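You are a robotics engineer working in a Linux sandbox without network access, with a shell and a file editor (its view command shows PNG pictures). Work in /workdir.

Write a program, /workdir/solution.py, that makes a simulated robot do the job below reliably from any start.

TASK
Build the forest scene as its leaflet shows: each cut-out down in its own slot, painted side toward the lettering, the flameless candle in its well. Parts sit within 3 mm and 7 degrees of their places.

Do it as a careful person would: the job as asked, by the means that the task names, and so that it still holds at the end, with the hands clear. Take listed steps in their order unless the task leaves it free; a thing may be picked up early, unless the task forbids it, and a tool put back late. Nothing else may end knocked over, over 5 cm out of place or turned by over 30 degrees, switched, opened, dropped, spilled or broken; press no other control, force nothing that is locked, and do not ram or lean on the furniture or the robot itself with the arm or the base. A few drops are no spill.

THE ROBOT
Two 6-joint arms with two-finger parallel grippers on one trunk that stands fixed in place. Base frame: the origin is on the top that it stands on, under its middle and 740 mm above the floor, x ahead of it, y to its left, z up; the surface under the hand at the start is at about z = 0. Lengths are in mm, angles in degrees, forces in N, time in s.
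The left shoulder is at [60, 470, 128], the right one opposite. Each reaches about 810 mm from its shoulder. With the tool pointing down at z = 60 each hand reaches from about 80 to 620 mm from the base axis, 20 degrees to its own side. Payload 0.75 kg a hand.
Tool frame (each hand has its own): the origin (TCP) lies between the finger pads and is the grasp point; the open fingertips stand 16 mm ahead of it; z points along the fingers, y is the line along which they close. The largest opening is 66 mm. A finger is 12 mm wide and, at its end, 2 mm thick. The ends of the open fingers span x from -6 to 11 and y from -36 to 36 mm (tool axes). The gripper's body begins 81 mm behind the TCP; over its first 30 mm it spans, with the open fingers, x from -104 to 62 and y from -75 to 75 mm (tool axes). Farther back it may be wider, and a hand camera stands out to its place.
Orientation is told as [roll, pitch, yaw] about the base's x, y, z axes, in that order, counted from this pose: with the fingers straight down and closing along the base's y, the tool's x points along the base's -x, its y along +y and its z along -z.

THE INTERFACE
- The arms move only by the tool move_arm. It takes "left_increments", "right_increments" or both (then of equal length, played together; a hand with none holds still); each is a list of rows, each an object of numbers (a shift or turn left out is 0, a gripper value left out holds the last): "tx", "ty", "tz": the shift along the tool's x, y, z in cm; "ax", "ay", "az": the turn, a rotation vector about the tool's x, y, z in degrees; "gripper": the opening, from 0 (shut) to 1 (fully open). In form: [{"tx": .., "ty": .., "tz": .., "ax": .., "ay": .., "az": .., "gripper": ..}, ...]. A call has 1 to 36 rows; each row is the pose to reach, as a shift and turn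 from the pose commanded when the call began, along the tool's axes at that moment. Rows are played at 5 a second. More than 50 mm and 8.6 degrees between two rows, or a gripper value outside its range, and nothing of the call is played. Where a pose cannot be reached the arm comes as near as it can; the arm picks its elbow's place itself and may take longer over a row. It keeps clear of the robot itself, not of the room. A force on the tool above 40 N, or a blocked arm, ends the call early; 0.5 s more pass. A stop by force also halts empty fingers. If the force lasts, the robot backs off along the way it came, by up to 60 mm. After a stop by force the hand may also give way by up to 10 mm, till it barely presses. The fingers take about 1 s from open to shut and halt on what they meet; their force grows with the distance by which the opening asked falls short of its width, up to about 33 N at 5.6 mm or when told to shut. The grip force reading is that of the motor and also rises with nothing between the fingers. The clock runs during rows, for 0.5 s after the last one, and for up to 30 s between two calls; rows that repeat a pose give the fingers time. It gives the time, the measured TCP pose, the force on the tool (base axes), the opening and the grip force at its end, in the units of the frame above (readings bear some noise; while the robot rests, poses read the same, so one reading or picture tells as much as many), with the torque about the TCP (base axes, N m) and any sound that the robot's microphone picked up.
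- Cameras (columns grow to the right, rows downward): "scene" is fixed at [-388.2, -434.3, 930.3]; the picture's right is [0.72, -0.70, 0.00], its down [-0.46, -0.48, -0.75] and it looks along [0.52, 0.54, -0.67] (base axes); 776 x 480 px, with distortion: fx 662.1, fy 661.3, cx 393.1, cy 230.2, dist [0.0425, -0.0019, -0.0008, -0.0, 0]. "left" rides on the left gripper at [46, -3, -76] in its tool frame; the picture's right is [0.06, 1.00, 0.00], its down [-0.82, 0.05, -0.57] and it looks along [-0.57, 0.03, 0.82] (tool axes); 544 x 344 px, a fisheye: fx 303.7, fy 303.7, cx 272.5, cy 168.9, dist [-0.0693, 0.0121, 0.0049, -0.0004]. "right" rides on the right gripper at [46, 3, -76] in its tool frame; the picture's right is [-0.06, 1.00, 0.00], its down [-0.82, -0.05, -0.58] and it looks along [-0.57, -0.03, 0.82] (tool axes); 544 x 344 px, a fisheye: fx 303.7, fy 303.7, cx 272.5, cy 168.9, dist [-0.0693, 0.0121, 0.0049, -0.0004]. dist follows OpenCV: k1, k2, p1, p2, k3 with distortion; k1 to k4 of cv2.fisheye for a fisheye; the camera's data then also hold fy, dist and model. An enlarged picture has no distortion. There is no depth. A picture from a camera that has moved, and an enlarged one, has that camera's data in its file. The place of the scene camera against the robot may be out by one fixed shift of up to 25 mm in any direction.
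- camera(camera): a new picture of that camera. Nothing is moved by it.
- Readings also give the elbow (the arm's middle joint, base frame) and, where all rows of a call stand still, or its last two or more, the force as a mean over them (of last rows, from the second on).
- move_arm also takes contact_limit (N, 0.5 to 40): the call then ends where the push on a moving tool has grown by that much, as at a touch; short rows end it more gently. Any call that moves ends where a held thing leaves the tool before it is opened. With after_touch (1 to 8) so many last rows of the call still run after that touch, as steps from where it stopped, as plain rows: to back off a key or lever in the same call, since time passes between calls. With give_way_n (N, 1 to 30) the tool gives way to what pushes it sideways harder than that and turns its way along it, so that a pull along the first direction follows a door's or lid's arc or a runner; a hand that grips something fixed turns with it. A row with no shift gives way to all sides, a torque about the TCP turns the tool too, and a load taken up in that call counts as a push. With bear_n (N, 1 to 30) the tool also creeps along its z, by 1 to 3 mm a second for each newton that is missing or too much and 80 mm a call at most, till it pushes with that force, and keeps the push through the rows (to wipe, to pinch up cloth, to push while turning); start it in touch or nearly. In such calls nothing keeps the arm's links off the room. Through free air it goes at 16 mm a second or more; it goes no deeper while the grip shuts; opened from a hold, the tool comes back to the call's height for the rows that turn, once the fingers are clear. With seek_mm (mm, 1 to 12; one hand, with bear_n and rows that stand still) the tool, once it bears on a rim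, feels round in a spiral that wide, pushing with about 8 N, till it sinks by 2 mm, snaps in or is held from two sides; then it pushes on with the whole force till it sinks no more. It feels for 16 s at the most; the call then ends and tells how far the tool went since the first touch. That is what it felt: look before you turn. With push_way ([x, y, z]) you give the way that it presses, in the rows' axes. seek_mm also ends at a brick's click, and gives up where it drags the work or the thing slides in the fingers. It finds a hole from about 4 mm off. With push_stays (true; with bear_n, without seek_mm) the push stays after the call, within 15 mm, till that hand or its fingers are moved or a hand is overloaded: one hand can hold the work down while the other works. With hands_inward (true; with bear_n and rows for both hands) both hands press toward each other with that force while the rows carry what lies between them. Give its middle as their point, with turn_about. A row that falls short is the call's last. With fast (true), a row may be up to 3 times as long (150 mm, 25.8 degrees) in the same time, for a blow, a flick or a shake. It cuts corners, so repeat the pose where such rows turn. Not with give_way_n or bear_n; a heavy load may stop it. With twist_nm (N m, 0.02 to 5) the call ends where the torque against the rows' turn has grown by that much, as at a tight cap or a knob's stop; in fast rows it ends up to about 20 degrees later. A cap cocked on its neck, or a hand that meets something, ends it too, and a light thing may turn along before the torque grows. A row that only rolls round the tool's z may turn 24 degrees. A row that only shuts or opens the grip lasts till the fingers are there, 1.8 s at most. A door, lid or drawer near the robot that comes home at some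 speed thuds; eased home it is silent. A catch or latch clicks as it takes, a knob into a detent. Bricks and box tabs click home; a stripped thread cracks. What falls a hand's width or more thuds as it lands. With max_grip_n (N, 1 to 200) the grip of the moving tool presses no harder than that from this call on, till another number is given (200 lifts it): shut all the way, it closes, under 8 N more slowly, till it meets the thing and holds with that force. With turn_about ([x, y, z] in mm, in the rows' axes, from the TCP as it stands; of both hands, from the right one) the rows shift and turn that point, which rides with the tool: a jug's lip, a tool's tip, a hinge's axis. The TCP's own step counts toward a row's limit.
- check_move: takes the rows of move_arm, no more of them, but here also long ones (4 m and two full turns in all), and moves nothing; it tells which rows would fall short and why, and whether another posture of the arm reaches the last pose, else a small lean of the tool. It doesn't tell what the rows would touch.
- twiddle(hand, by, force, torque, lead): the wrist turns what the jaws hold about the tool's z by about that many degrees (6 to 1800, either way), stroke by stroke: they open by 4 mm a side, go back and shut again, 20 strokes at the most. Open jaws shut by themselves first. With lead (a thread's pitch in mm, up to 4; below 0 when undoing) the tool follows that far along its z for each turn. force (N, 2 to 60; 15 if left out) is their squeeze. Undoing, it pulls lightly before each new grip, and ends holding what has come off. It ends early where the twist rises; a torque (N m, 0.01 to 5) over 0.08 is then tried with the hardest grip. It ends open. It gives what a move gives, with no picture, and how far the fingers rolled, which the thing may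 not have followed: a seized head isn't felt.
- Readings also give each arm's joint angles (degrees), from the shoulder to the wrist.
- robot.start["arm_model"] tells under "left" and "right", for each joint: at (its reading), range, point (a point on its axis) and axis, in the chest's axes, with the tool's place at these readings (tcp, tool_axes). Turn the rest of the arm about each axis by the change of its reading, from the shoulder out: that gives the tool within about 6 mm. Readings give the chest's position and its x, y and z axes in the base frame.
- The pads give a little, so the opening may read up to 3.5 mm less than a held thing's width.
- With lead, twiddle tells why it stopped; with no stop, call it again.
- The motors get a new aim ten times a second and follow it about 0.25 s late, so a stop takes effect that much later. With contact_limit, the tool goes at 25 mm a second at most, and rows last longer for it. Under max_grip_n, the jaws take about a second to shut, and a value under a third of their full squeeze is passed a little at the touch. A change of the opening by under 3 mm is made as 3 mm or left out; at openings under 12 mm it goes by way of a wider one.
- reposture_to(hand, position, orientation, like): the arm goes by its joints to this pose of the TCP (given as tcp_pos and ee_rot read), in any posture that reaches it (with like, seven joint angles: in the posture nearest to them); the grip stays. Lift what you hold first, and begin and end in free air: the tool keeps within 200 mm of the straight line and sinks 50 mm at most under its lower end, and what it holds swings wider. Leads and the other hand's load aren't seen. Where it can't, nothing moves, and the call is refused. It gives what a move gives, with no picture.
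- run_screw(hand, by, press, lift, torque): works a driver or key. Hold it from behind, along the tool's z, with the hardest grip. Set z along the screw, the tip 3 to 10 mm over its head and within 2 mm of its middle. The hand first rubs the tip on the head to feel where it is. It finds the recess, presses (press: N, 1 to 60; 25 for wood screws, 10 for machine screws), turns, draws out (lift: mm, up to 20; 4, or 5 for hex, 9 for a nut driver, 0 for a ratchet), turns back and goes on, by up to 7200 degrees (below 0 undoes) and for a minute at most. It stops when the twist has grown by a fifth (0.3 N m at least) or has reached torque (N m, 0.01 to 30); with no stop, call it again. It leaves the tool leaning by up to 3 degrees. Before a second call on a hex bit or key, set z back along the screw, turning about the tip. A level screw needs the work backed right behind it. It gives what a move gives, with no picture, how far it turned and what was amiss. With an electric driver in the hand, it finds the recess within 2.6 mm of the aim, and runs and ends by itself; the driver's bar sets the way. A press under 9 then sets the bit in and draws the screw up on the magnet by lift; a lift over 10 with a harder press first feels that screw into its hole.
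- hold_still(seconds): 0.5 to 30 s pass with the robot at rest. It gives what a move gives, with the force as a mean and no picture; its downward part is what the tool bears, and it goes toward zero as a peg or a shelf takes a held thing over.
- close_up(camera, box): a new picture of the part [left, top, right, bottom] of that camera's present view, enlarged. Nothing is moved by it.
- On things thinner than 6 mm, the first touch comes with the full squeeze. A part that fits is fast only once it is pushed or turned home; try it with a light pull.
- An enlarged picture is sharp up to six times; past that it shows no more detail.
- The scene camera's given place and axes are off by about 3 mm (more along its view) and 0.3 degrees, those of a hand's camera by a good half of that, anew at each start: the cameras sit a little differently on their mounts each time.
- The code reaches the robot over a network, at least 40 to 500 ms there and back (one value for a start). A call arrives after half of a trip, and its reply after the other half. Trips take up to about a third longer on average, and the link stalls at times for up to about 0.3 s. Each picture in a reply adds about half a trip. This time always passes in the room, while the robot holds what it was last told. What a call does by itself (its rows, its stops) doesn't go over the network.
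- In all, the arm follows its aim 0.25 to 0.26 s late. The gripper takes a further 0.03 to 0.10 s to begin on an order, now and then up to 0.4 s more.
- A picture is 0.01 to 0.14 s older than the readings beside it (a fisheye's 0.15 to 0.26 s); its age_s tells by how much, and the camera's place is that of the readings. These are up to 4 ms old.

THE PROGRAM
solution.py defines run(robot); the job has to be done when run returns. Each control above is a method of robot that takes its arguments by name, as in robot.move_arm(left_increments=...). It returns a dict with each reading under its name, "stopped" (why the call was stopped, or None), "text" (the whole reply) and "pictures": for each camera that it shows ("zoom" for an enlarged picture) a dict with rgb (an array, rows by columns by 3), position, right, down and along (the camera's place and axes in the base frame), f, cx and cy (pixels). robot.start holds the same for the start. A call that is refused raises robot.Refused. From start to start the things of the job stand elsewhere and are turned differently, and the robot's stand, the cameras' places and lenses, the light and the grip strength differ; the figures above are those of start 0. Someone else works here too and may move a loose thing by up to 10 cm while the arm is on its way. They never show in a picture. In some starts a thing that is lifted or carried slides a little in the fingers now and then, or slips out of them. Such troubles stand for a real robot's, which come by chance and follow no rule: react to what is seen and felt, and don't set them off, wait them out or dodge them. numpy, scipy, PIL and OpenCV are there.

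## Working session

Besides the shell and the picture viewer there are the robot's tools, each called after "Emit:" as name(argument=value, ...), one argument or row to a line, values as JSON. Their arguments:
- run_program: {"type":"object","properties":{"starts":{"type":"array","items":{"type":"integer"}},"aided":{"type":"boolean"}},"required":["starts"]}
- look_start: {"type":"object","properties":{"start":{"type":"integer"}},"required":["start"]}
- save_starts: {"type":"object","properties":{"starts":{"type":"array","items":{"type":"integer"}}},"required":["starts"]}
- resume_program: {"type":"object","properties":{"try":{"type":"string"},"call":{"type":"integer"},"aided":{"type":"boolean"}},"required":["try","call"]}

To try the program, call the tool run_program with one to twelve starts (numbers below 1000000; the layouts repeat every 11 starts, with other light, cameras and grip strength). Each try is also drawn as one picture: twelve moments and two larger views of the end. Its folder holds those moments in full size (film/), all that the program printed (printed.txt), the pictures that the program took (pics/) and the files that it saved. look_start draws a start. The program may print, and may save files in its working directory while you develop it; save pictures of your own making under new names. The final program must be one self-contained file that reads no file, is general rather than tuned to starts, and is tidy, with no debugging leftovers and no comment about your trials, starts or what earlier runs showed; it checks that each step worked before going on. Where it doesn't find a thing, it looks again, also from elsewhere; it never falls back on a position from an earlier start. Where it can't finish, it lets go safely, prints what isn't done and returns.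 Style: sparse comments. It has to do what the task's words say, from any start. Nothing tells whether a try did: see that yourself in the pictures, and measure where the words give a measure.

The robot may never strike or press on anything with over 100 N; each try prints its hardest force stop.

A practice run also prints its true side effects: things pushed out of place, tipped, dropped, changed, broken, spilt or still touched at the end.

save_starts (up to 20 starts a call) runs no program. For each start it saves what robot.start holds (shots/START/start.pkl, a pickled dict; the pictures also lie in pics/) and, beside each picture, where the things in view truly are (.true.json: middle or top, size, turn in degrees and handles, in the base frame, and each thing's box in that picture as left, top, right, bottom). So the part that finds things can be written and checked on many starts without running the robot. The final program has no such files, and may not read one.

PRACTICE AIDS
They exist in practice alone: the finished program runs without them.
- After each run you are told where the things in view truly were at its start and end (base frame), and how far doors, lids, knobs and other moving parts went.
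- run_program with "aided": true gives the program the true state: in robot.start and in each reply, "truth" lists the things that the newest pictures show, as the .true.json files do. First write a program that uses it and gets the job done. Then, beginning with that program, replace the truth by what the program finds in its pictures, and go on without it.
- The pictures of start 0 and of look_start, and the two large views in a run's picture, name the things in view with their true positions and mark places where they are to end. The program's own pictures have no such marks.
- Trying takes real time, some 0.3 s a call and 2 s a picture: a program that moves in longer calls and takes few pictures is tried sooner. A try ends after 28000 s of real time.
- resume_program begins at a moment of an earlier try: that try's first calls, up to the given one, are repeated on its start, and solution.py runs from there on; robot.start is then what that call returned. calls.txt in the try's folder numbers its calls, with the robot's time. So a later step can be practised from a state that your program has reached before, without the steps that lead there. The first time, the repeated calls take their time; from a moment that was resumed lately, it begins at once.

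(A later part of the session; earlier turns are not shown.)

Emit:
run_program(
  starts=[0,1,2,3,5,6],
  aided=true,
)

```text
start 0: the program ran to its end; ended at 388 s after 282 calls; force stops 2, the hardest at 40 N; side effects: none; picture: runs/011_start0/film.png
truly, at the start (base frame, mm): slotted scene base middle [186.0, 163.0, 15.0], turned -34.0 degrees; mountain cut-out middle [375.0, 350.0, 77.0], turned -90.0 degrees; forest cut-out middle [375.0, -50.0, 58.0], turned -90.0 degrees; fir cut-out middle [290.0, -20.0, 59.0], turned -90.0 degrees; cabin cut-out middle [290.0, 365.0, 45.0], turned -90.0 degrees; moose cut-out middle [205.0, -73.0, 41.0], turned -90.0 degrees; bear cut-out middle [205.0, 322.0, 30.0], turned -90.0 degrees; flameless candle middle [399.0, 178.0, 23.0], turned -154.0 degrees; forest scene leaflet middle [548.0, 133.0, 133.0], turned -92.0 degrees; frayed buff middle [255.0, -330.0, 9.0], turned -70.0 degrees; brushroll leaflet middle [544.0, -350.0, 133.0], turned -90.0 degrees
truly, at the end (base frame, mm): slotted scene base middle [186.0, 163.0, 15.0], turned -34.0 degrees; mountain cut-out middle [216.0, 208.0, 89.0], turned -34.0 degrees; forest cut-out middle [170.0, 196.0, 70.0], turned -34.0 degrees; fir cut-out middle [125.0, 182.0, 71.0], turned -34.0 degrees; cabin cut-out middle [220.0, 119.0, 57.0], turned -34.0 degrees; moose cut-out middle [103.0, 99.0, 16.0], turned -11.0 degrees; bear cut-out middle [193.0, 94.0, 42.0], turned -34.0 degrees; flameless candle middle [245.0, 146.0, 41.0], turned -55.0 degrees; brass thumb nut middle [250.0, -490.0, 124.0], turned -66.0 degrees; clamping flange middle [250.0, -490.0, 109.0], turned -90.0 degrees; tan bristle ring middle [250.0, -490.0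, 94.0], turned -90.0 degrees; buff middle [250.0, -490.0, 76.0], turned -90.0 degrees; black bristle ring middle [250.0, -490.0, 58.0], turned -90.0 degrees; black bristle ring middle [250.0, -490.0, 40.0], turned -90.0 degrees; brushroll stand middle [250.0, -490.0, 65.0], turned -90.0 degrees; frayed buff middle [255.0, -330.0, 9.0], turned -70.0 degrees
cpu 14.826802028

start 1: the program crashed; ended at 85 s after 50 calls; force stops 0; side effects: none; picture: runs/011_start1/film.png
truly, at the start (base frame, mm): slotted scene base middle [115.0, 198.0, 15.0], turned 147.0 degrees; mountain cut-out middle [375.0, 400.0, 77.0], turned -90.0 degrees; forest cut-out middle [375.0, 0.0, 58.0], turned -90.0 degrees; fir cut-out middle [290.0, 30.0, 59.0], turned -90.0 degrees; cabin cut-out middle [290.0, 415.0, 45.0], turned -90.0 degrees; moose cut-out middle [205.0, -23.0, 41.0], turned -90.0 degrees; bear cut-out middle [205.0, 372.0, 30.0], turned -90.0 degrees; flameless candle middle [287.0, 220.0, 23.0], turned 167.0 degrees; forest scene leaflet middle [541.0, 288.0, 133.0], turned -91.0 degrees; frayed buff middle [255.0, -280.0, 9.0], turned -70.0 degrees; brushroll leaflet middle [544.0, -300.0, 133.0], turned -90.0 degrees; carousel post middle [690.0, 533.0, 80.0], turned 90.0 degrees
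truly, at the end (base frame, mm): slotted scene base middle [115.0, 198.0, 15.0], turned 147.0 degrees; mountain cut-out middle [87.0, 157.0, 95.0], turned 148.0 degrees; forest cut-out middle [375.0, 0.0, 58.0], turned -90.0 degrees; fir cut-out middle [290.0, 30.0, 59.0], turned -90.0 degrees; cabin cut-out middle [290.0, 415.0, 45.0], turned -90.0 degrees; moose cut-out middle [205.0, -23.0, 41.0], turned -90.0 degrees; bear cut-out middle [205.0, 372.0, 30.0], turned -90.0 degrees; flameless candle middle [287.0, 220.0, 23.0], turned 167.0 degrees; brass thumb nut middle [250.0, -439.0, 124.0], turned -136.0 degrees; clamping flange middle [251.0, -439.0, 109.0], turned -91.0 degrees; tan bristle ring middle [251.0, -439.0, 94.0], turned -91.0 degrees; buff middle [250.0, -439.0, 76.0], turned -91.0 degrees; black bristle ring middle [250.0, -440.0, 58.0], turned -91.0 degrees; black bristle ring middle [250.0, -440.0, 40.0], turned -91.0 degrees; brushroll leaflet middle [544.0, -300.0, 133.0], turned -90.0 degrees; brushroll stand middle [250.0, -439.0, 65.0], turned -91.0 degrees
cpu 8.088736883
Traceback (most recent call last):
  File "solution.py", line 1101, in run
    _run(_Rec(robot))
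    ~~~~^^^^^^^^^^^^^
  File "solution.py", line 1015, in run
    Job(robot).work()
    ~~~~~~~~~~~~~~~^^
  File "solution.py", line 1007, in work
    self.find_candle()
    ~~~~~~~~~~~~~~~~^^
  File "solution.py", line 856, in find_candle
    raise Trouble("the candle is not found")
<run_path>.Trouble: the candle is not found

start 2: the program crashed; ended at 72 s after 42 calls; force stops 0; side effects: none; picture: runs/011_start2/film.png
truly, at the start (base frame, mm): slotted scene base middle [169.0, 214.0, 15.0], turned -179.0 degrees; mountain cut-out middle [375.0, 400.0, 77.0], turned -90.0 degrees; forest cut-out middle [375.0, 0.0, 58.0], turned -90.0 degrees; fir cut-out middle [290.0, 30.0, 59.0], turned -90.0 degrees; cabin cut-out middle [290.0, 415.0, 45.0], turned -90.0 degrees; moose cut-out middle [205.0, -22.0, 41.0], turned -90.0 degrees; bear cut-out middle [205.0, 372.0, 30.0], turned -90.0 degrees; flameless candle middle [356.0, 262.0, 23.0], turned 31.0 degrees; brass thumb nut middle [250.0, -440.0, 124.0], turned -60.0 degrees; clamping flange middle [250.0, -440.0, 109.0], turned -90.0 degrees; tan bristle ring middle [250.0, -440.0, 94.0], turned -90.0 degrees; buff middle [250.0, -440.0, 76.0], turned -90.0 degrees; black bristle ring middle [250.0, -440.0, 58.0], turned -90.0 degrees; black bristle ring middle [250.0, -440.0, 40.0], turned -90.0 degrees; brushroll stand middle [250.0, -440.0, 65.0], turned -90.0 degrees; brushroll leaflet middle [544.0, -300.0, 133.0], turned -90.0 degrees
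truly, at the end (base frame, mm): slotted scene base middle [169.0, 214.0, 15.0], turned -179.0 degrees; mountain cut-out middle [170.0, 160.0, 89.0], turned -179.0 degrees; forest cut-out middle [375.0, 0.0, 58.0], turned -90.0 degrees; fir cut-out middle [290.0, 30.0, 59.0], turned -90.0 degrees; cabin cut-out middle [290.0, 415.0, 45.0], turned -90.0 degrees; moose cut-out middle [205.0, -22.0, 41.0], turned -90.0 degrees; bear cut-out middle [205.0, 372.0, 30.0], turned -90.0 degrees; flameless candle middle [356.0, 262.0, 23.0], turned 31.0 degrees; brass thumb nut middle [250.0, -440.0, 124.0], turned -60.0 degrees; clamping flange middle [250.0, -440.0, 109.0], turned -90.0 degrees; tan bristle ring middle [250.0, -440.0, 94.0], turned -90.0 degrees; buff middle [250.0, -440.0, 76.0], turned -90.0 degrees; black bristle ring middle [250.0, -440.0, 58.0], turned -90.0 degrees; black bristle ring middle [250.0, -440.0, 40.0], turned -90.0 degrees; forest scene leaflet middle [544.0, 295.0, 133.0], turned -93.0 degrees; brushroll stand middle [250.0, -440.0, 65.0], turned -90.0 degrees
cpu 7.953536118
Traceback (most recent call last):
  File "solution.py", line 1101, in run
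    _run(_Rec(robot))
    ~~~~^^^^^^^^^^^^^
  File "solution.py", line 1015, in run
    Job(robot).work()
    ~~~~~~~~~~~~~~~^^
  File "solution.py", line 1007, in work
    self.find_candle()
    ~~~~~~~~~~~~~~~~^^
  File "solution.py", line 856, in find_candle
    raise Trouble("the candle is not found")
<run_path>.Trouble: the candle is not found

start 3: the program crashed; ended at 102 s after 44 calls; force stops 0; side effects: none; picture: runs/011_start3/film.png
truly, at the start (base frame, mm): slotted scene base middle [130.0, 184.0, 15.0], turned 105.0 degrees; mountain cut-out middle [375.0, 400.0, 77.0], turned -90.0 degrees; forest cut-out middle [375.0, 0.0, 58.0], turned -90.0 degrees; fir cut-out middle [290.0, 30.0, 59.0], turned -90.0 degrees; cabin cut-out middle [290.0, 415.0, 45.0], turned -90.0 degrees; moose cut-out middle [205.0, -22.0, 41.0], turned -90.0 degrees; bear cut-out middle [205.0, 372.0, 30.0], turned -90.0 degrees; flameless candle middle [329.0, 216.0, 23.0], turned 168.0 degrees; brass thumb nut middle [250.0, -440.0, 124.0], turned -62.0 degrees; clamping flange middle [250.0, -440.0, 109.0], turned -90.0 degrees; tan bristle ring middle [250.0, -440.0, 94.0], turned -90.0 degrees; buff middle [250.0, -440.0, 76.0], turned -90.0 degrees; black bristle ring middle [250.0, -440.0, 58.0], turned -90.0 degrees; black bristle ring middle [250.0, -440.0, 40.0], turned -90.0 degrees; brushroll stand middle [250.0, -440.0, 65.0], turned -90.0 degrees; brushroll leaflet middle [544.0, -300.0, 133.0], turned -90.0 degrees
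truly, at the end (base frame, mm): slotted scene base middle [130.0, 181.0, 15.0], turned 106.0 degrees; mountain cut-out middle [78.0, 166.0, 89.0], turned 106.0 degrees; forest cut-out middle [375.0, 0.0, 58.0], turned -90.0 degrees; fir cut-out middle [290.0, 30.0, 59.0], turned -90.0 degrees; cabin cut-out middle [290.0, 415.0, 45.0], turned -90.0 degrees; moose cut-out middle [205.0, -22.0, 41.0], turned -90.0 degrees; bear cut-out middle [205.0, 372.0, 30.0], turned -90.0 degrees; flameless candle middle [329.0, 216.0, 23.0], turned 168.0 degrees; brass thumb nut middle [250.0, -440.0, 124.0], turned -62.0 degrees; clamping flange middle [250.0, -440.0, 109.0], turned -90.0 degrees; tan bristle ring middle [250.0, -440.0, 94.0], turned -90.0 degrees; buff middle [250.0, -440.0, 76.0], turned -90.0 degrees; black bristle ring middle [250.0, -440.0, 58.0], turned -90.0 degrees; black bristle ring middle [250.0, -440.0, 40.0], turned -90.0 degrees; brushroll stand middle [250.0, -440.0, 65.0], turned -90.0 degrees; brushroll leaflet middle [544.0, -300.0, 133.0], turned -90.0 degrees
cpu 7.961464825
Traceback (most recent call last):
  File "solution.py", line 1101, in run
    _run(_Rec(robot))
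    ~~~~^^^^^^^^^^^^^
  File "solution.py", line 1015, in run
    Job(robot).work()
    ~~~~~~~~~~~~~~~^^
  File "solution.py", line 1007, in work
    self.find_candle()
    ~~~~~~~~~~~~~~~~^^
  File "solution.py", line 856, in find_candle
    raise Trouble("the candle is not found")
<run_path>.Trouble: the candle is not found

start 5: the program crashed; ended at 69 s after 48 calls; force stops 0; side effects: none; picture: runs/011_start5/film.png
truly, at the start (base frame, mm): slotted scene base middle [98.0, 176.0, 15.0], turned -50.0 degrees; mountain cut-out middle [375.0, 400.0, 77.0], turned -90.0 degrees; forest cut-out middle [375.0, 0.0, 58.0], turned -90.0 degrees; fir cut-out middle [290.0, 30.0, 59.0], turned -90.0 degrees; cabin cut-out middle [290.0, 415.0, 45.0], turned -90.0 degrees; moose cut-out middle [205.0, -22.0, 41.0], turned -90.0 degrees; bear cut-out middle [205.0, 372.0, 30.0], turned -90.0 degrees; flameless candle middle [336.0, 173.0, 23.0], turned -159.0 degrees; brass thumb nut middle [250.0, -440.0, 124.0], turned -66.0 degrees; clamping flange middle [250.0, -441.0, 109.0], turned -90.0 degrees; tan bristle ring middle [250.0, -441.0, 94.0], turned -90.0 degrees; buff middle [250.0, -441.0, 76.0], turned -90.0 degrees; black bristle ring middle [250.0, -441.0, 58.0], turned -90.0 degrees; black bristle ring middle [250.0, -441.0, 40.0], turned -90.0 degrees; brushroll stand middle [250.0, -440.0, 65.0], turned -90.0 degrees; brushroll leaflet middle [544.0, -300.0, 133.0], turned -90.0 degrees
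truly, at the end (base frame, mm): slotted scene base middle [99.0, 174.0, 15.0], turned -50.0 degrees; mountain cut-out middle [139.0, 207.0, 89.0], turned -50.0 degrees; forest cut-out middle [375.0, 0.0, 58.0], turned -90.0 degrees; fir cut-out middle [290.0, 30.0, 59.0], turned -90.0 degrees; cabin cut-out middle [290.0, 415.0, 45.0], turned -90.0 degrees; moose cut-out middle [205.0, -22.0, 41.0], turned -90.0 degrees; bear cut-out middle [205.0, 372.0, 30.0], turned -90.0 degrees; flameless candle middle [336.0, 173.0, 23.0], turned -159.0 degrees; brass thumb nut middle [250.0, -440.0, 124.0], turned -66.0 degrees; clamping flange middle [250.0, -441.0, 109.0], turned -90.0 degrees; tan bristle ring middle [250.0, -441.0, 94.0], turned -90.0 degrees; buff middle [250.0, -441.0, 76.0], turned -90.0 degrees; black bristle ring middle [250.0, -441.0, 58.0], turned -90.0 degrees; black bristle ring middle [250.0, -441.0, 40.0], turned -90.0 degrees; brushroll stand middle [250.0, -440.0, 65.0], turned -90.0 degrees; brushroll leaflet middle [544.0, -300.0, 133.0], turned -90.0 degrees
cpu 7.556729545
Traceback (most recent call last):
  File "solution.py", line 1101, in run
    _run(_Rec(robot))
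    ~~~~^^^^^^^^^^^^^
  File "solution.py", line 1015, in run
    Job(robot).work()
    ~~~~~~~~~~~~~~~^^
  File "solution.py", line 1007, in work
    self.find_candle()
    ~~~~~~~~~~~~~~~~^^
  File "solution.py", line 856, in find_candle
    raise Trouble("the candle is not found")
<run_path>.Trouble: the candle is not found

start 6: the program ran to its end; ended at 397 s after 232 calls; force stops 0; side effects: none; picture: runs/011_start6/film.png
truly, at the start (base frame, mm): slotted scene base middle [136.0, 209.0, 15.0], turned -50.0 degrees; mountain cut-out middle [375.0, 400.0, 77.0], turned -90.0 degrees; forest cut-out middle [375.0, 0.0, 58.0], turned -90.0 degrees; fir cut-out middle [290.0, 30.0, 59.0], turned -90.0 degrees; cabin cut-out middle [290.0, 415.0, 45.0], turned -90.0 degrees; moose cut-out middle [205.0, -22.0, 41.0], turned -90.0 degrees; bear cut-out middle [205.0, 372.0, 30.0], turned -90.0 degrees; flameless candle middle [139.0, -16.0, 23.0], turned 10.0 degrees; forest scene leaflet middle [536.0, 268.0, 133.0], turned -97.0 degrees; frayed buff middle [255.0, -280.0, 9.0], turned -70.0 degrees; brushroll leaflet middle [544.0, -300.0, 133.0], turned -90.0 degrees
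truly, at the end (base frame, mm): slotted scene base middle [138.0, 206.0, 15.0], turned -51.0 degrees; mountain cut-out middle [179.0, 241.0, 89.0], turned -51.0 degrees; forest cut-out middle [132.0, 242.0, 70.0], turned -50.0 degrees; fir cut-out middle [84.0, 243.0, 71.0], turned -50.0 degrees; cabin cut-out middle [159.0, 152.0, 62.0], turned -51.0 degrees; moose cut-out middle [73.0, 199.0, 58.0], turned -51.0 degrees; bear cut-out middle [123.0, 138.0, 42.0], turned -51.0 degrees; flameless candle middle [188.0, 173.0, 41.0], turned -145.0 degrees; brass thumb nut middle [250.0, -439.0, 124.0], turned -136.0 degrees; clamping flange middle [251.0, -439.0, 109.0], turned -91.0 degrees; tan bristle ring middle [251.0, -439.0, 94.0], turned -91.0 degrees; buff middle [250.0, -439.0, 76.0], turned -91.0 degrees; black bristle ring middle [250.0, -439.0, 58.0], turned -90.0 degrees; black bristle ring middle [250.0, -439.0, 40.0], turned -90.0 degrees; brushroll stand middle [250.0, -439.0, 65.0], turned -91.0 degrees; frayed buff middle [255.0, -280.0, 9.0], turned -70.0 degrees
cpu 14.362632484
```

```bash
cd /workdir; for s in 0 6; do echo "#### $s"; grep -v "   fit\|\] hold\|settled" runs/011_start$s/debug.txt | cut -c1-260; done
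```

```text
#### 0
[5] offset [ -0.00   0.34   0.12   1.51  -1.72  -0.02] ['[286.62 -57.52  17.00] [  0.00   0.00 -93.63]']
[7] offset [  0.00   0.18   0.41   1.48  -1.62  -0.25] ['[182.64 160.19  30.00] [  0.00   0.00 -37.49]', '[285.68 -55.58  17.00] [  0.00   0.00 -93.86]']
[9] offset [ -0.00   0.10   0.52   1.46  -1.61   1.37] ['[184.39 159.42  30.00] [  0.00   0.00 -35.91]', '[287.28 -54.36  17.00] [  0.00   0.00 -92.23]']
[11] offset [  0.00  -0.01   0.71   1.51  -1.69   1.33] ['[183.83 159.75  30.00] [  0.00   0.00 -35.96]', '[290.82 345.37  17.00] [  0.00   0.00 -92.14]', '[286.80 -54.28  17.00] [  0.00   0.00 -92.29]']
[11] ==== mountain grasp [  3.50   0.00  92.00] [  0.00   0.00   0.00] cpu 0.1
[23] rack hold [  0.40  -0.98  -1.73   0.06   0.10  -0.03]
[30] at 18 [ -0.30  -2.61  15.04  -1.02   0.28   0.16]
[36] seen [ -0.87   0.01   1.81  -0.31   0.46  -0.01]
[43] seen [  2.26  -1.15   1.42  -1.05  -0.00  -0.42]
[44] pressed [  0.25  -0.17  -5.23   0.14  -0.07   0.19]
[45] home [  0.27  -0.96 -14.26   0.15  -0.08   0.14]
[47] home seen [  0.29  -0.96 -14.20   0.14   0.05   0.21]
[52] ==== candle grasp [  5.57   0.00  29.73] [  0.00  16.00   0.00] cpu 0.9
[61] rack hold [  0.22  -0.80  -1.13  -0.10  -0.03  -0.03]
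[69] at 18 [  1.87   0.42  19.00   0.61   0.91   0.44]
[78] seen [  0.88  -0.63   3.15  -0.33  -0.01  -0.11]
[81] seen [  0.58  -0.03   3.11  -0.38   0.10  -0.26]
[82] pressed [ -0.49   0.48  -6.51  -0.10  -0.01   0.10]
[83] home [ -0.47   0.89  -9.79  -0.10   0.09   0.01]
[85] home seen [ -0.55   0.85 -10.38  -0.35  -0.19   0.01]
[87] ==== forest grasp [-21.51   0.00  76.72] [  0.00 -27.00   0.00] cpu 0.1
[98] rack hold [  0.28  -0.01   0.14   0.62  -0.16  -0.03]
[105] at 18 [ -0.72   1.20  15.76  -0.50   1.49   0.70]
[110] seen [  0.44   0.01   1.43  -0.55   1.22  -0.34]
[111] pressed [  0.05  -0.54  -5.60   0.02   0.03   0.08]
[112] home [  0.51  -1.44 -12.38   0.10  -0.17  -0.32]
[114] home seen [  0.88  -0.90 -12.04   1.01   0.05  -0.62]
[116] ==== fir grasp [  3.50   0.00  88.00] [  0.00   0.00   0.00] cpu 0.1
[128] rack hold [ -0.33  -1.33  -0.39  -0.36   0.48  -0.24]
[135] at 18 [  1.35  -0.61  17.77  -0.90  -0.62  -0.82]
[143] seen [ -0.35   0.11   1.57   0.39  -0.25  -0.17]
[144] pressed [  0.63   0.69  -5.88   0.10  -0.17  -0.22]
[145] home [  0.65  -0.12 -13.22   0.12  -0.08  -0.19]
[147] home seen [  0.74  -0.18 -14.06   0.16  -0.06   0.06]
[149] ==== cabin grasp [ -0.86   0.00  62.69] [  0.00 -18.00 180.00] cpu 0.2
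[158] rack hold [ -0.16   0.20   0.36  -0.44  -0.02   0.43]
[167] at 18 [  2.21  -0.99  15.44   0.07  -0.78   0.23]
[173] seen [  1.36  -0.42   4.49  -0.22  -0.50   0.14]
[177] seen [  0.13  -0.65   3.39  -0.43   0.06   0.07]
[178] pressed [  0.58  -0.01  -6.40  -0.22   0.05   0.04]
[179] home [  0.96   0.04  -8.89  -0.22   0.05   0.05]
[181] home seen [  1.30   0.62  -8.83   0.50  -0.08   0.08]
[183] ==== moose grasp [  3.50   0.00  54.00] [  0.00   0.00   0.00] cpu 0.2
[194] rack hold [  2.09  -0.38   2.16   0.31   2.23   0.01]
[201] at 18 [ -1.36  -0.83  18.55   1.13   0.68   0.44]
[210] seen [ -0.91  -1.39   5.94  -1.35   0.21   0.11]
[217] seen [ -0.74  -1.05   4.72   0.09   0.27  -0.27]
[218] !! stopped in row 9 (left hand): the force on the tool passed its limit at 40 N (the readings are from after the stop); the commanded pose is now the measured one ['stops so far: 1, the hardest at 40 N', 'stopped in row 9 (left hand): the force on the to
[218] pressed [  0.50  -2.31   1.35  -0.22  -0.33  -0.64]
[220] stuck [ -0.77  -2.20   0.89  -1.05   0.57  -0.88]
[221] wiggled [  6.14  -0.11   0.61  -0.62  -1.70  -0.08]
[223] stuck [  9.33  -0.60   0.81  -1.47  -2.50   0.80]
[224] wiggled [  6.82  -0.21   0.99  -0.96  -1.72   0.28]
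[226] stuck [ 10.51  -0.49   0.45  -1.28  -3.26   0.72]
[227] wiggled [  3.85  -1.21   0.76  -1.29  -1.28   0.71]
[229] stuck [ -0.40  -1.02   1.83  -1.69   0.55   0.49]
[230] wiggled [  6.11  -0.53   1.94  -1.00  -1.84   0.29]
[232] stuck [  9.30  -1.52   1.19  -1.48  -3.57  -0.08]
[233] wiggled [  5.92   0.25   1.57  -1.09  -1.50   0.39]
[234] !! stopped in row 7 (left hand): the force on the tool passed its limit at 40 N (the readings are from after the stop); the commanded pose is now the measured one ['stops so far: 2, the hardest at 40 N', 'stopped in row 7 (left hand): the force on the to
[234] home [  6.37  -0.94   1.35  -1.20  -1.79   0.39]
[236] home seen [  6.11  -1.41   1.53  -1.54  -2.07   0.02]
[238] ==== bear grasp [  0.50   0.00  45.00] [  0.00   0.00 180.00] cpu 0.2
[249] rack hold [ -1.46   0.42   0.32  -0.43  -0.18  -0.53]
[258] at 18 [  0.53   0.27  19.28   0.14   1.57  -0.24]
[267] seen [  1.71   0.52   1.23   0.49  -1.47  -0.08]
[273] seen [  0.11  -0.11   1.90   0.16  -1.22  -0.31]
[274] pressed [  0.27   0.27  -5.91   0.21  -0.04  -0.11]
[275] home [  1.15  -0.16  -8.76  -0.08   0.05  -0.20]
[277] home seen [ -0.53  -0.00  -7.67   0.20   1.39  -0.42]
#### 6
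[5] offset [  0.00   0.13   0.00   1.38  -2.37   0.01] ['[294.16  -4.20  17.00] [  0.00   0.00 -89.76]']
[7] offset [  0.00   0.14  -0.05   1.43  -2.27  -0.10] ['[142.14 206.12  30.00] [  0.00   0.00 -50.17]', '[293.50  -4.00  17.00] [  0.00   0.00 -89.89]']
[9] offset [  0.00   0.13  -0.10   1.43  -2.15   0.18] ['[141.77 206.25  30.00] [  0.00   0.00 -49.96]', '[293.48  -3.30  17.00] [  0.00   0.00 -89.61]']
[11] offset [  0.00   0.07   0.02   1.36  -2.28   0.30] ['[142.46 206.15  30.00] [  0.00   0.00 -49.82]', '[297.43 396.74  17.00] [  0.00   0.00 -89.44]', '[294.20  -3.35  17.00] [  0.00   0.00 -89.46]']
[11] ==== mountain grasp [  3.50   0.00  92.00] [  0.00   0.00   0.00] cpu 0.1
[19] rack hold [  0.16  -0.73  -0.73  -0.06   0.03   0.00]
[26] at 18 [ -1.48  -1.63  14.20  -0.94   0.61   0.35]
[31] seen [ -0.46  -0.19   4.03   0.48   0.03   0.16]
[32] pressed [ -1.26  -0.37  -3.72   0.02   0.11   0.11]
[33] home [ -2.51  -0.82  -8.88  -0.17   0.00  -0.06]
[35] home seen [ -3.73  -1.07  -9.25   0.10  -1.38   0.19]
[40] ==== candle grasp [  5.57   0.00  29.73] [  0.00  16.00   0.00] cpu 0.8
[49] rack hold [ -0.40   1.02  -2.20   0.19   0.08   0.42]
[57] at 18 [ -0.06   1.99  17.58   0.26   0.02   0.31]
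[62] seen [  0.21   0.34   3.20   0.04  -0.12  -0.02]
[63] pressed [  0.41  -0.00  -5.12  -0.07   0.17  -0.06]
[64] home [  0.38   0.08  -8.52  -0.07   0.17  -0.05]
[66] home seen [  0.32  -0.11  -8.11   0.08   0.44   0.13]
[68] ==== forest grasp [-21.51   0.00  76.72] [  0.00 -27.00   0.00] cpu 0.1
[76] rack hold [ -0.91  -0.67  -0.53  -1.16   0.97  -0.20]
[83] at 18 [  1.12  -2.63  16.92  -0.75  -0.27   0.72]
[90] seen [  1.32  -0.07   3.64  -0.16  -1.18   0.40]
[97] seen [  0.93  -0.68   3.32  -0.31  -1.23  -0.20]
[98] pressed [  1.85  -2.23   0.45  -0.75  -1.04  -0.18]
[100] stuck [  2.75  -1.90   1.56   0.79  -2.83  -2.09]
[101] wiggled [ -0.55   0.88  -7.01   0.05  -0.01  -0.12]
[102] home [  1.58  -0.89 -12.17  -0.05  -0.60  -0.52]
[104] home seen [  0.38  -1.71 -12.21  -0.21   0.35  -1.46]
[106] ==== fir grasp [  3.50   0.00  88.00] [  0.00   0.00   0.00] cpu 0.2
[114] rack hold [ -0.81   0.39  -1.77  -0.35   0.45   0.10]
[121] at 18 [  2.37  -0.61  16.17  -1.18  -0.81  -0.84]
[126] seen [ -0.03  -0.37   2.54   0.37   0.03  -0.01]
[127] pressed [  0.15  -0.31  -5.71  -0.01  -0.30  -0.14]
[128] home [  0.43  -0.31 -12.80  -0.09  -0.21  -0.01]
[130] home seen [  0.38  -0.17 -13.14   0.08  -0.09  -0.43]
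[132] ==== cabin grasp [ -0.86   0.00  62.69] [  0.00 -18.00 180.00] cpu 0.1
[141] rack hold [ -0.95  -0.73  -1.09   0.12   0.39  -0.15]
[150] at 18 [  2.21   0.95  18.48  -0.27   0.07   0.47]
[159] seen [  0.28   0.14   2.27   0.79  -0.53   0.16]
[160] pressed [  0.73   0.39  -1.92  -0.02  -0.36   0.06]
[162] stuck [ -0.62   0.43  -3.09  -0.20   0.66  -0.11]
[163] wiggled [  1.36   0.34  -4.18   0.07  -0.32   0.13]
[164] home [  5.77   0.54  -7.03  -0.11  -1.43  -0.06]
[166] home seen [  4.01   0.47  -8.95   0.36  -0.32   0.39]
[168] ==== moose grasp [ -2.20   0.00  49.53] [  0.00  18.00   0.00] cpu 0.2
[179] rack hold [  0.24   1.48  -0.60   0.36  -0.18   0.01]
[186] at 18 [  0.49  -2.31  18.07   0.13   0.84  -0.14]
[191] seen [  0.76   0.44   3.52  -0.26   0.85  -0.10]
[192] pressed [ -1.07  -0.33  -2.86  -0.25   0.26   0.15]
[194] stuck [ -1.01  -0.02  -2.97  -0.59  -0.64   0.32]
[195] wiggled [ -1.43  -0.82  -4.03   0.06   0.27   0.26]
[196] home [ -4.11  -1.00  -9.10  -0.20   0.44  -0.03]
[198] home seen [ -5.80  -1.18 -10.14  -0.16   0.22  -0.01]
[200] ==== bear grasp [  0.50   0.00  45.00] [  0.00   0.00 180.00] cpu 0.2
[209] rack hold [  0.08   1.16  -0.59   2.89   0.34  -0.32]
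[218] at 18 [  0.38  -0.37  19.00   0.26   0.72   0.78]
[223] seen [ -0.13  -0.13   2.91   0.93  -0.14   0.17]
[224] pressed [  0.55  -1.65  -6.66  -0.22  -0.16  -0.16]
[225] home [  0.88  -1.88 -10.53  -0.41  -0.27  -0.14]
[227] home seen [ -0.24  -1.30 -10.38  -0.28  -0.02  -0.28]
```

```bash
cd /workdir; for s in 1 2 3 5; do echo "#### $s"; grep  "offset\|pressed\|home\|stuck\|wigg\|!!\|candle" runs/011_start$s/debug.txt | cut -c1-200 | tail -16; done
```

```text
#### 1
[11] offset [ -0.00   0.36   0.11  -2.68  -1.45   3.78] ['[124.71 201.15  30.00] [  0.00   0.00 147.84]', '[293.59 407.71  17.00] [  0.00   0.00 -89.29]', '[301.17   6.24  17.00] [  0.00   0.00 -89.27
[39] pressed [ -0.82  -0.24  -5.31  -0.04   0.14   0.06]
[40] home [  0.50   4.14  -6.97   0.78   0.20   0.13]
[42] home seen [ -2.28   3.26  -4.48   0.34   0.11   0.12]
   fit[45] candle   share 0.19 len  130 moved [  1.69  -0.54   0.21  -0.02   0.01  -0.00] at [511.69 413.46   0.21] [ -0.02   0.01  -0.00]
   fit[45] candle   share 0.18 len  135 moved [  1.42   0.66  -0.02  -0.02  -0.00   0.00] at [511.42 220.66  -0.02] [ -0.02  -0.00   0.00]
   fit[45] candle   share 0.22 len  135 moved [  1.14  -0.52   0.19  -0.05  -0.02  -0.00] at [511.14 -204.52   0.19] [ -0.05  -0.02  -0.00]
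   fit[45] candle   share 0.39 len  130 moved [  1.42  -5.77   0.63  -0.04  -0.00  -0.00] at [457.42 346.23   0.63] [ -0.04  -0.00  -0.00]
   fit[48] candle   share 0.04 len  120 moved [  1.53  -4.54  -0.06   0.01   0.00   0.00] at [488.95 471.69  -0.06] [  0.01   0.00   0.00]
   fit[48] candle   share 0.43 len   72 moved [ -1.88   7.89   0.31  -0.03  -0.03   0.00] at [537.54 426.12   0.31] [ -0.03  -0.03   0.00]
   fit[48] candle   share 0.26 len  140 moved [  2.62   3.38   0.05   0.00  -0.06   0.00] at [468.03 457.61   0.05] [  0.00  -0.06   0.00]
   fit[48] candle   share 0.45 len  138 moved [  2.28  -2.44  -0.12  -0.00   0.09   0.00] at [459.70 347.79  -0.12] [ -0.00   0.09   0.00]
   fit[50] candle   share 0.14 len   57 moved [  5.88  -3.93   0.57  -0.00   0.01  -0.00] at [501.02 -160.46   0.57] [ -0.00   0.01  -0.00]
   fit[50] candle   share 0.34 len  130 moved [  1.41  -1.58   0.01  -0.02   0.01  -0.00] at [470.56 -246.10   0.01] [ -0.02   0.01  -0.00]
   fit[50] candle   share 0.25 len  111 moved [  1.42   2.36   0.05  -0.03  -0.02   0.00] at [508.56 -182.17   0.05] [ -0.03  -0.02   0.00]
   fit[50] candle   share 0.33 len  130 moved [  1.28  -0.24  -0.38  -0.03   0.08   0.00] at [540.42 -214.77  -0.38] [ -0.03   0.08   0.00]
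#### 2
[10] offset [  0.00   0.66  -0.55  -2.45   1.72   0.39] ['[170.74 215.44  30.00] [  0.00   0.00 -177.45]', '[289.28 406.98  17.00] [  0.00   0.00 -88.21]', '[293.21   3.41  17.00] [  0.00   0.00 -88.3
[31] pressed [  0.87   0.58  -5.48  -0.12  -0.17  -0.03]
[32] home [  4.92   2.08  -9.05   0.58  -0.41  -0.35]
[34] home seen [  1.29   1.95  -4.38   0.86   2.12  -0.53]
   fit[37] candle   share 0.57 len  135 moved [  2.02  -1.64   0.02   0.05  -0.10   0.00] at [412.02 594.36   0.02] [  0.05  -0.10   0.00]
   fit[37] candle   share 0.63 len  128 moved [  0.51  -2.60  -0.45   0.07   0.10   0.00] at [448.51 435.40  -0.45] [  0.07   0.10   0.00]
   fit[37] candle   share 0.54 len  125 moved [  7.66   5.40   1.33  -0.04   0.03   0.00] at [479.66 463.40   1.33] [ -0.04   0.03   0.00]
   fit[37] candle   share 0.58 len  135 moved [  1.25  -1.67  -0.24   0.03  -0.04   0.00] at [487.25 -265.67  -0.24] [  0.03  -0.04  -0.00]
   fit[40] candle   share 0.20 len  111 moved [ -6.40  -6.16  -0.17   0.01  -0.01   0.00] at [475.27 587.23  -0.17] [  0.01  -0.01   0.00]
   fit[40] candle   share 0.26 len  101 moved [  1.19   3.24  -0.18   0.00  -0.01  -0.00] at [534.86 386.63  -0.18] [  0.00  -0.01  -0.00]
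   fit[40] candle   share 0.31 len  118 moved [ -5.24   2.58  -0.60  -0.02  -0.03  -0.00] at [468.42 347.97  -0.60] [ -0.02  -0.03   0.00]
   fit[40] candle   share 0.32 len  140 moved [  0.58   0.25   0.33   0.01   0.00   0.00] at [426.24 585.65   0.33] [  0.01   0.00   0.00]
   fit[42] candle   share 0.39 len   91 moved [ -2.51  -0.98   0.12   0.04  -0.00  -0.00] at [494.00 352.42   0.12] [  0.04  -0.00   0.00]
   fit[42] candle   share 0.36 len  111 moved [  2.85   1.49  -0.36   0.00   0.04   0.00] at [459.37 366.89  -0.36] [  0.00   0.04   0.00]
   fit[42] candle   share 0.21 len  108 moved [  5.72  17.09   0.12  -0.00   0.01   0.00] at [542.24 352.48   0.12] [ -0.00   0.01   0.00]
   fit[42] candle   share 0.33 len  138 moved [ -1.87  -3.14  -0.17  -0.00  -0.02   0.00] at [462.64 498.26  -0.17] [ -0.00  -0.02   0.00]
#### 3
[33] stuck [  0.69   0.98  -1.51   0.18   0.45   0.37]
[34] wiggled [  2.31   0.50  -3.61   0.18   0.03   0.17]
[35] home [  2.06   0.81  -9.02   0.31   0.12   0.00]
[37] home seen [  4.67   0.57  -7.80   0.61   2.27  -0.40]
   fit[40] candle   share 0.37 len  130 moved [  1.32   1.12   0.04   0.02   0.02   0.00] at [511.32 -214.88   0.04] [  0.02   0.02   0.00]
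   fit[40] candle   share 0.39 len  130 moved [ -1.01   0.33   0.35   0.03  -0.18  -0.00] at [452.99 -247.67   0.35] [  0.03  -0.18  -0.00]
   fit[40] candle   share 0.50 len  135 moved [  7.95   5.60   0.48  -0.08  -0.10  -0.00] at [129.95 101.60   0.48] [ -0.08  -0.10   0.00]
   fit[40] candle   share 0.56 len  130 moved [ -3.20  -1.05  -0.46   0.01   0.03  -0.00] at [420.80 442.95  -0.46] [  0.01   0.03  -0.00]
   fit[42] candle   share 0.47 len   63 moved [ -8.78  -8.03  -0.41  -0.01  -0.01  -0.00] at [490.02 336.91  -0.41] [ -0.01  -0.01  -0.00]
   fit[42] candle   share 0.19 len  140 moved [ -0.52   3.00   0.15  -0.02   0.00  -0.00] at [452.27 433.95   0.15] [ -0.02   0.00  -0.00]
   fit[42] candle   share 0.49 len   84 moved [  6.28   1.06   0.04  -0.04  -0.00  -0.00] at [417.07 314.00   0.04] [ -0.04  -0.00  -0.00]
   fit[42] candle   share 0.29 len  140 moved [  2.48   2.60  -0.35   0.01  -0.01  -0.00] at [481.28 417.54  -0.35] [  0.01  -0.01  -0.00]
   fit[44] candle   share 0.38 len  128 moved [  1.03   0.04  -2.60   0.13   0.04   0.00] at [212.97 119.64  -2.60] [  0.13   0.04   0.00]
   fit[44] candle   share 0.30 len  111 moved [ -6.46   5.06  -0.57   0.01  -0.09   0.00] at [253.49 134.66  -0.57] [  0.01  -0.09   0.00]
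   fit[44] candle   share 0.39 len  140 moved [  2.45   1.50  -0.60  -0.01   0.05   0.00] at [126.40  97.10  -0.60] [ -0.01   0.05   0.00]
   fit[44] candle   share 0.30 len  138 moved [  3.96   2.73  -0.04  -0.01  -0.03  -0.00] at [163.91 108.33  -0.04] [ -0.01  -0.03  -0.00]
#### 5
[10] offset [  0.00   0.44  -0.27  -2.55  -1.64  -0.35] ['[110.93 176.64  30.00] [  0.00   0.00 -48.64]', '[298.62 407.68  17.00] [  0.00   0.00 -89.00]', '[304.45   4.32  17.00] [  0.00   0.00 -89.06
[38] pressed [  1.41  -0.80  -3.01  -0.28  -0.73  -0.20]
[39] home [ -2.88  -1.98  -8.54  -0.31  -0.03  -0.24]
[41] home seen [ -1.40  -1.47 -10.96  -0.29  -2.26   0.58]
   fit[44] candle   share 0.37 len  135 moved [  3.65   0.41   0.02   0.02   0.05  -0.00] at [457.65 -235.59   0.02] [  0.02   0.05  -0.00]
   fit[44] candle   share 0.66 len  135 moved [ -1.72   0.23  -0.08  -0.08  -0.07  -0.00] at [ 22.28 206.23  -0.08] [ -0.08  -0.07   0.00]
   fit[44] candle   share 0.37 len  132 moved [ -0.09  -1.14  -0.16  -0.02  -0.03   0.00] at [493.91 -241.14  -0.16] [ -0.02  -0.03   0.00]
   fit[44] candle   share 0.51 len  135 moved [ -1.12   1.58   0.48   0.06   0.08   0.00] at [296.88 479.58   0.48] [  0.06   0.08   0.00]
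   fit[46] candle   share 0.28 len   73 moved [  0.07   4.83  -0.11  -0.03  -0.01   0.00] at [114.35 121.06  -0.11] [ -0.03  -0.01   0.00]
   fit[46] candle   share 0.50 len  136 moved [ -6.79  -2.65  -1.35   0.04   0.08   0.00] at [ 87.48 261.58  -1.35] [  0.04   0.08   0.00]
   fit[46] candle   share 0.48 len   81 moved [ -5.60  -3.47  -0.16   0.03  -0.04  -0.00] at [146.68 184.76  -0.16] [  0.03  -0.04  -0.00]
   fit[46] candle   share 0.31 len  138 moved [  2.35   0.02  -0.08   0.01  -0.00   0.00] at [154.62 240.25  -0.08] [  0.01  -0.00   0.00]
   fit[48] candle   share 0.32 len  122 moved [ -1.19  -1.01  -0.75  -0.03   0.02   0.00] at [331.68 412.57  -0.75] [ -0.03   0.02   0.00]
   fit[48] candle   share 0.52 len   91 moved [ -5.31  -0.17  -0.34   0.00  -0.01   0.00] at [421.56 589.41  -0.34] [  0.00  -0.01   0.00]
   fit[48] candle   share 0.38 len   77 moved [  0.57   2.21   0.19   0.01  -0.01   0.00] at [365.44 583.79   0.19] [  0.01  -0.01   0.00]
   fit[48] candle   share 0.32 len   92 moved [  4.04  -2.06   0.10   0.01   0.05   0.00] at [292.92 607.53   0.10] [  0.01   0.05   0.00]
```

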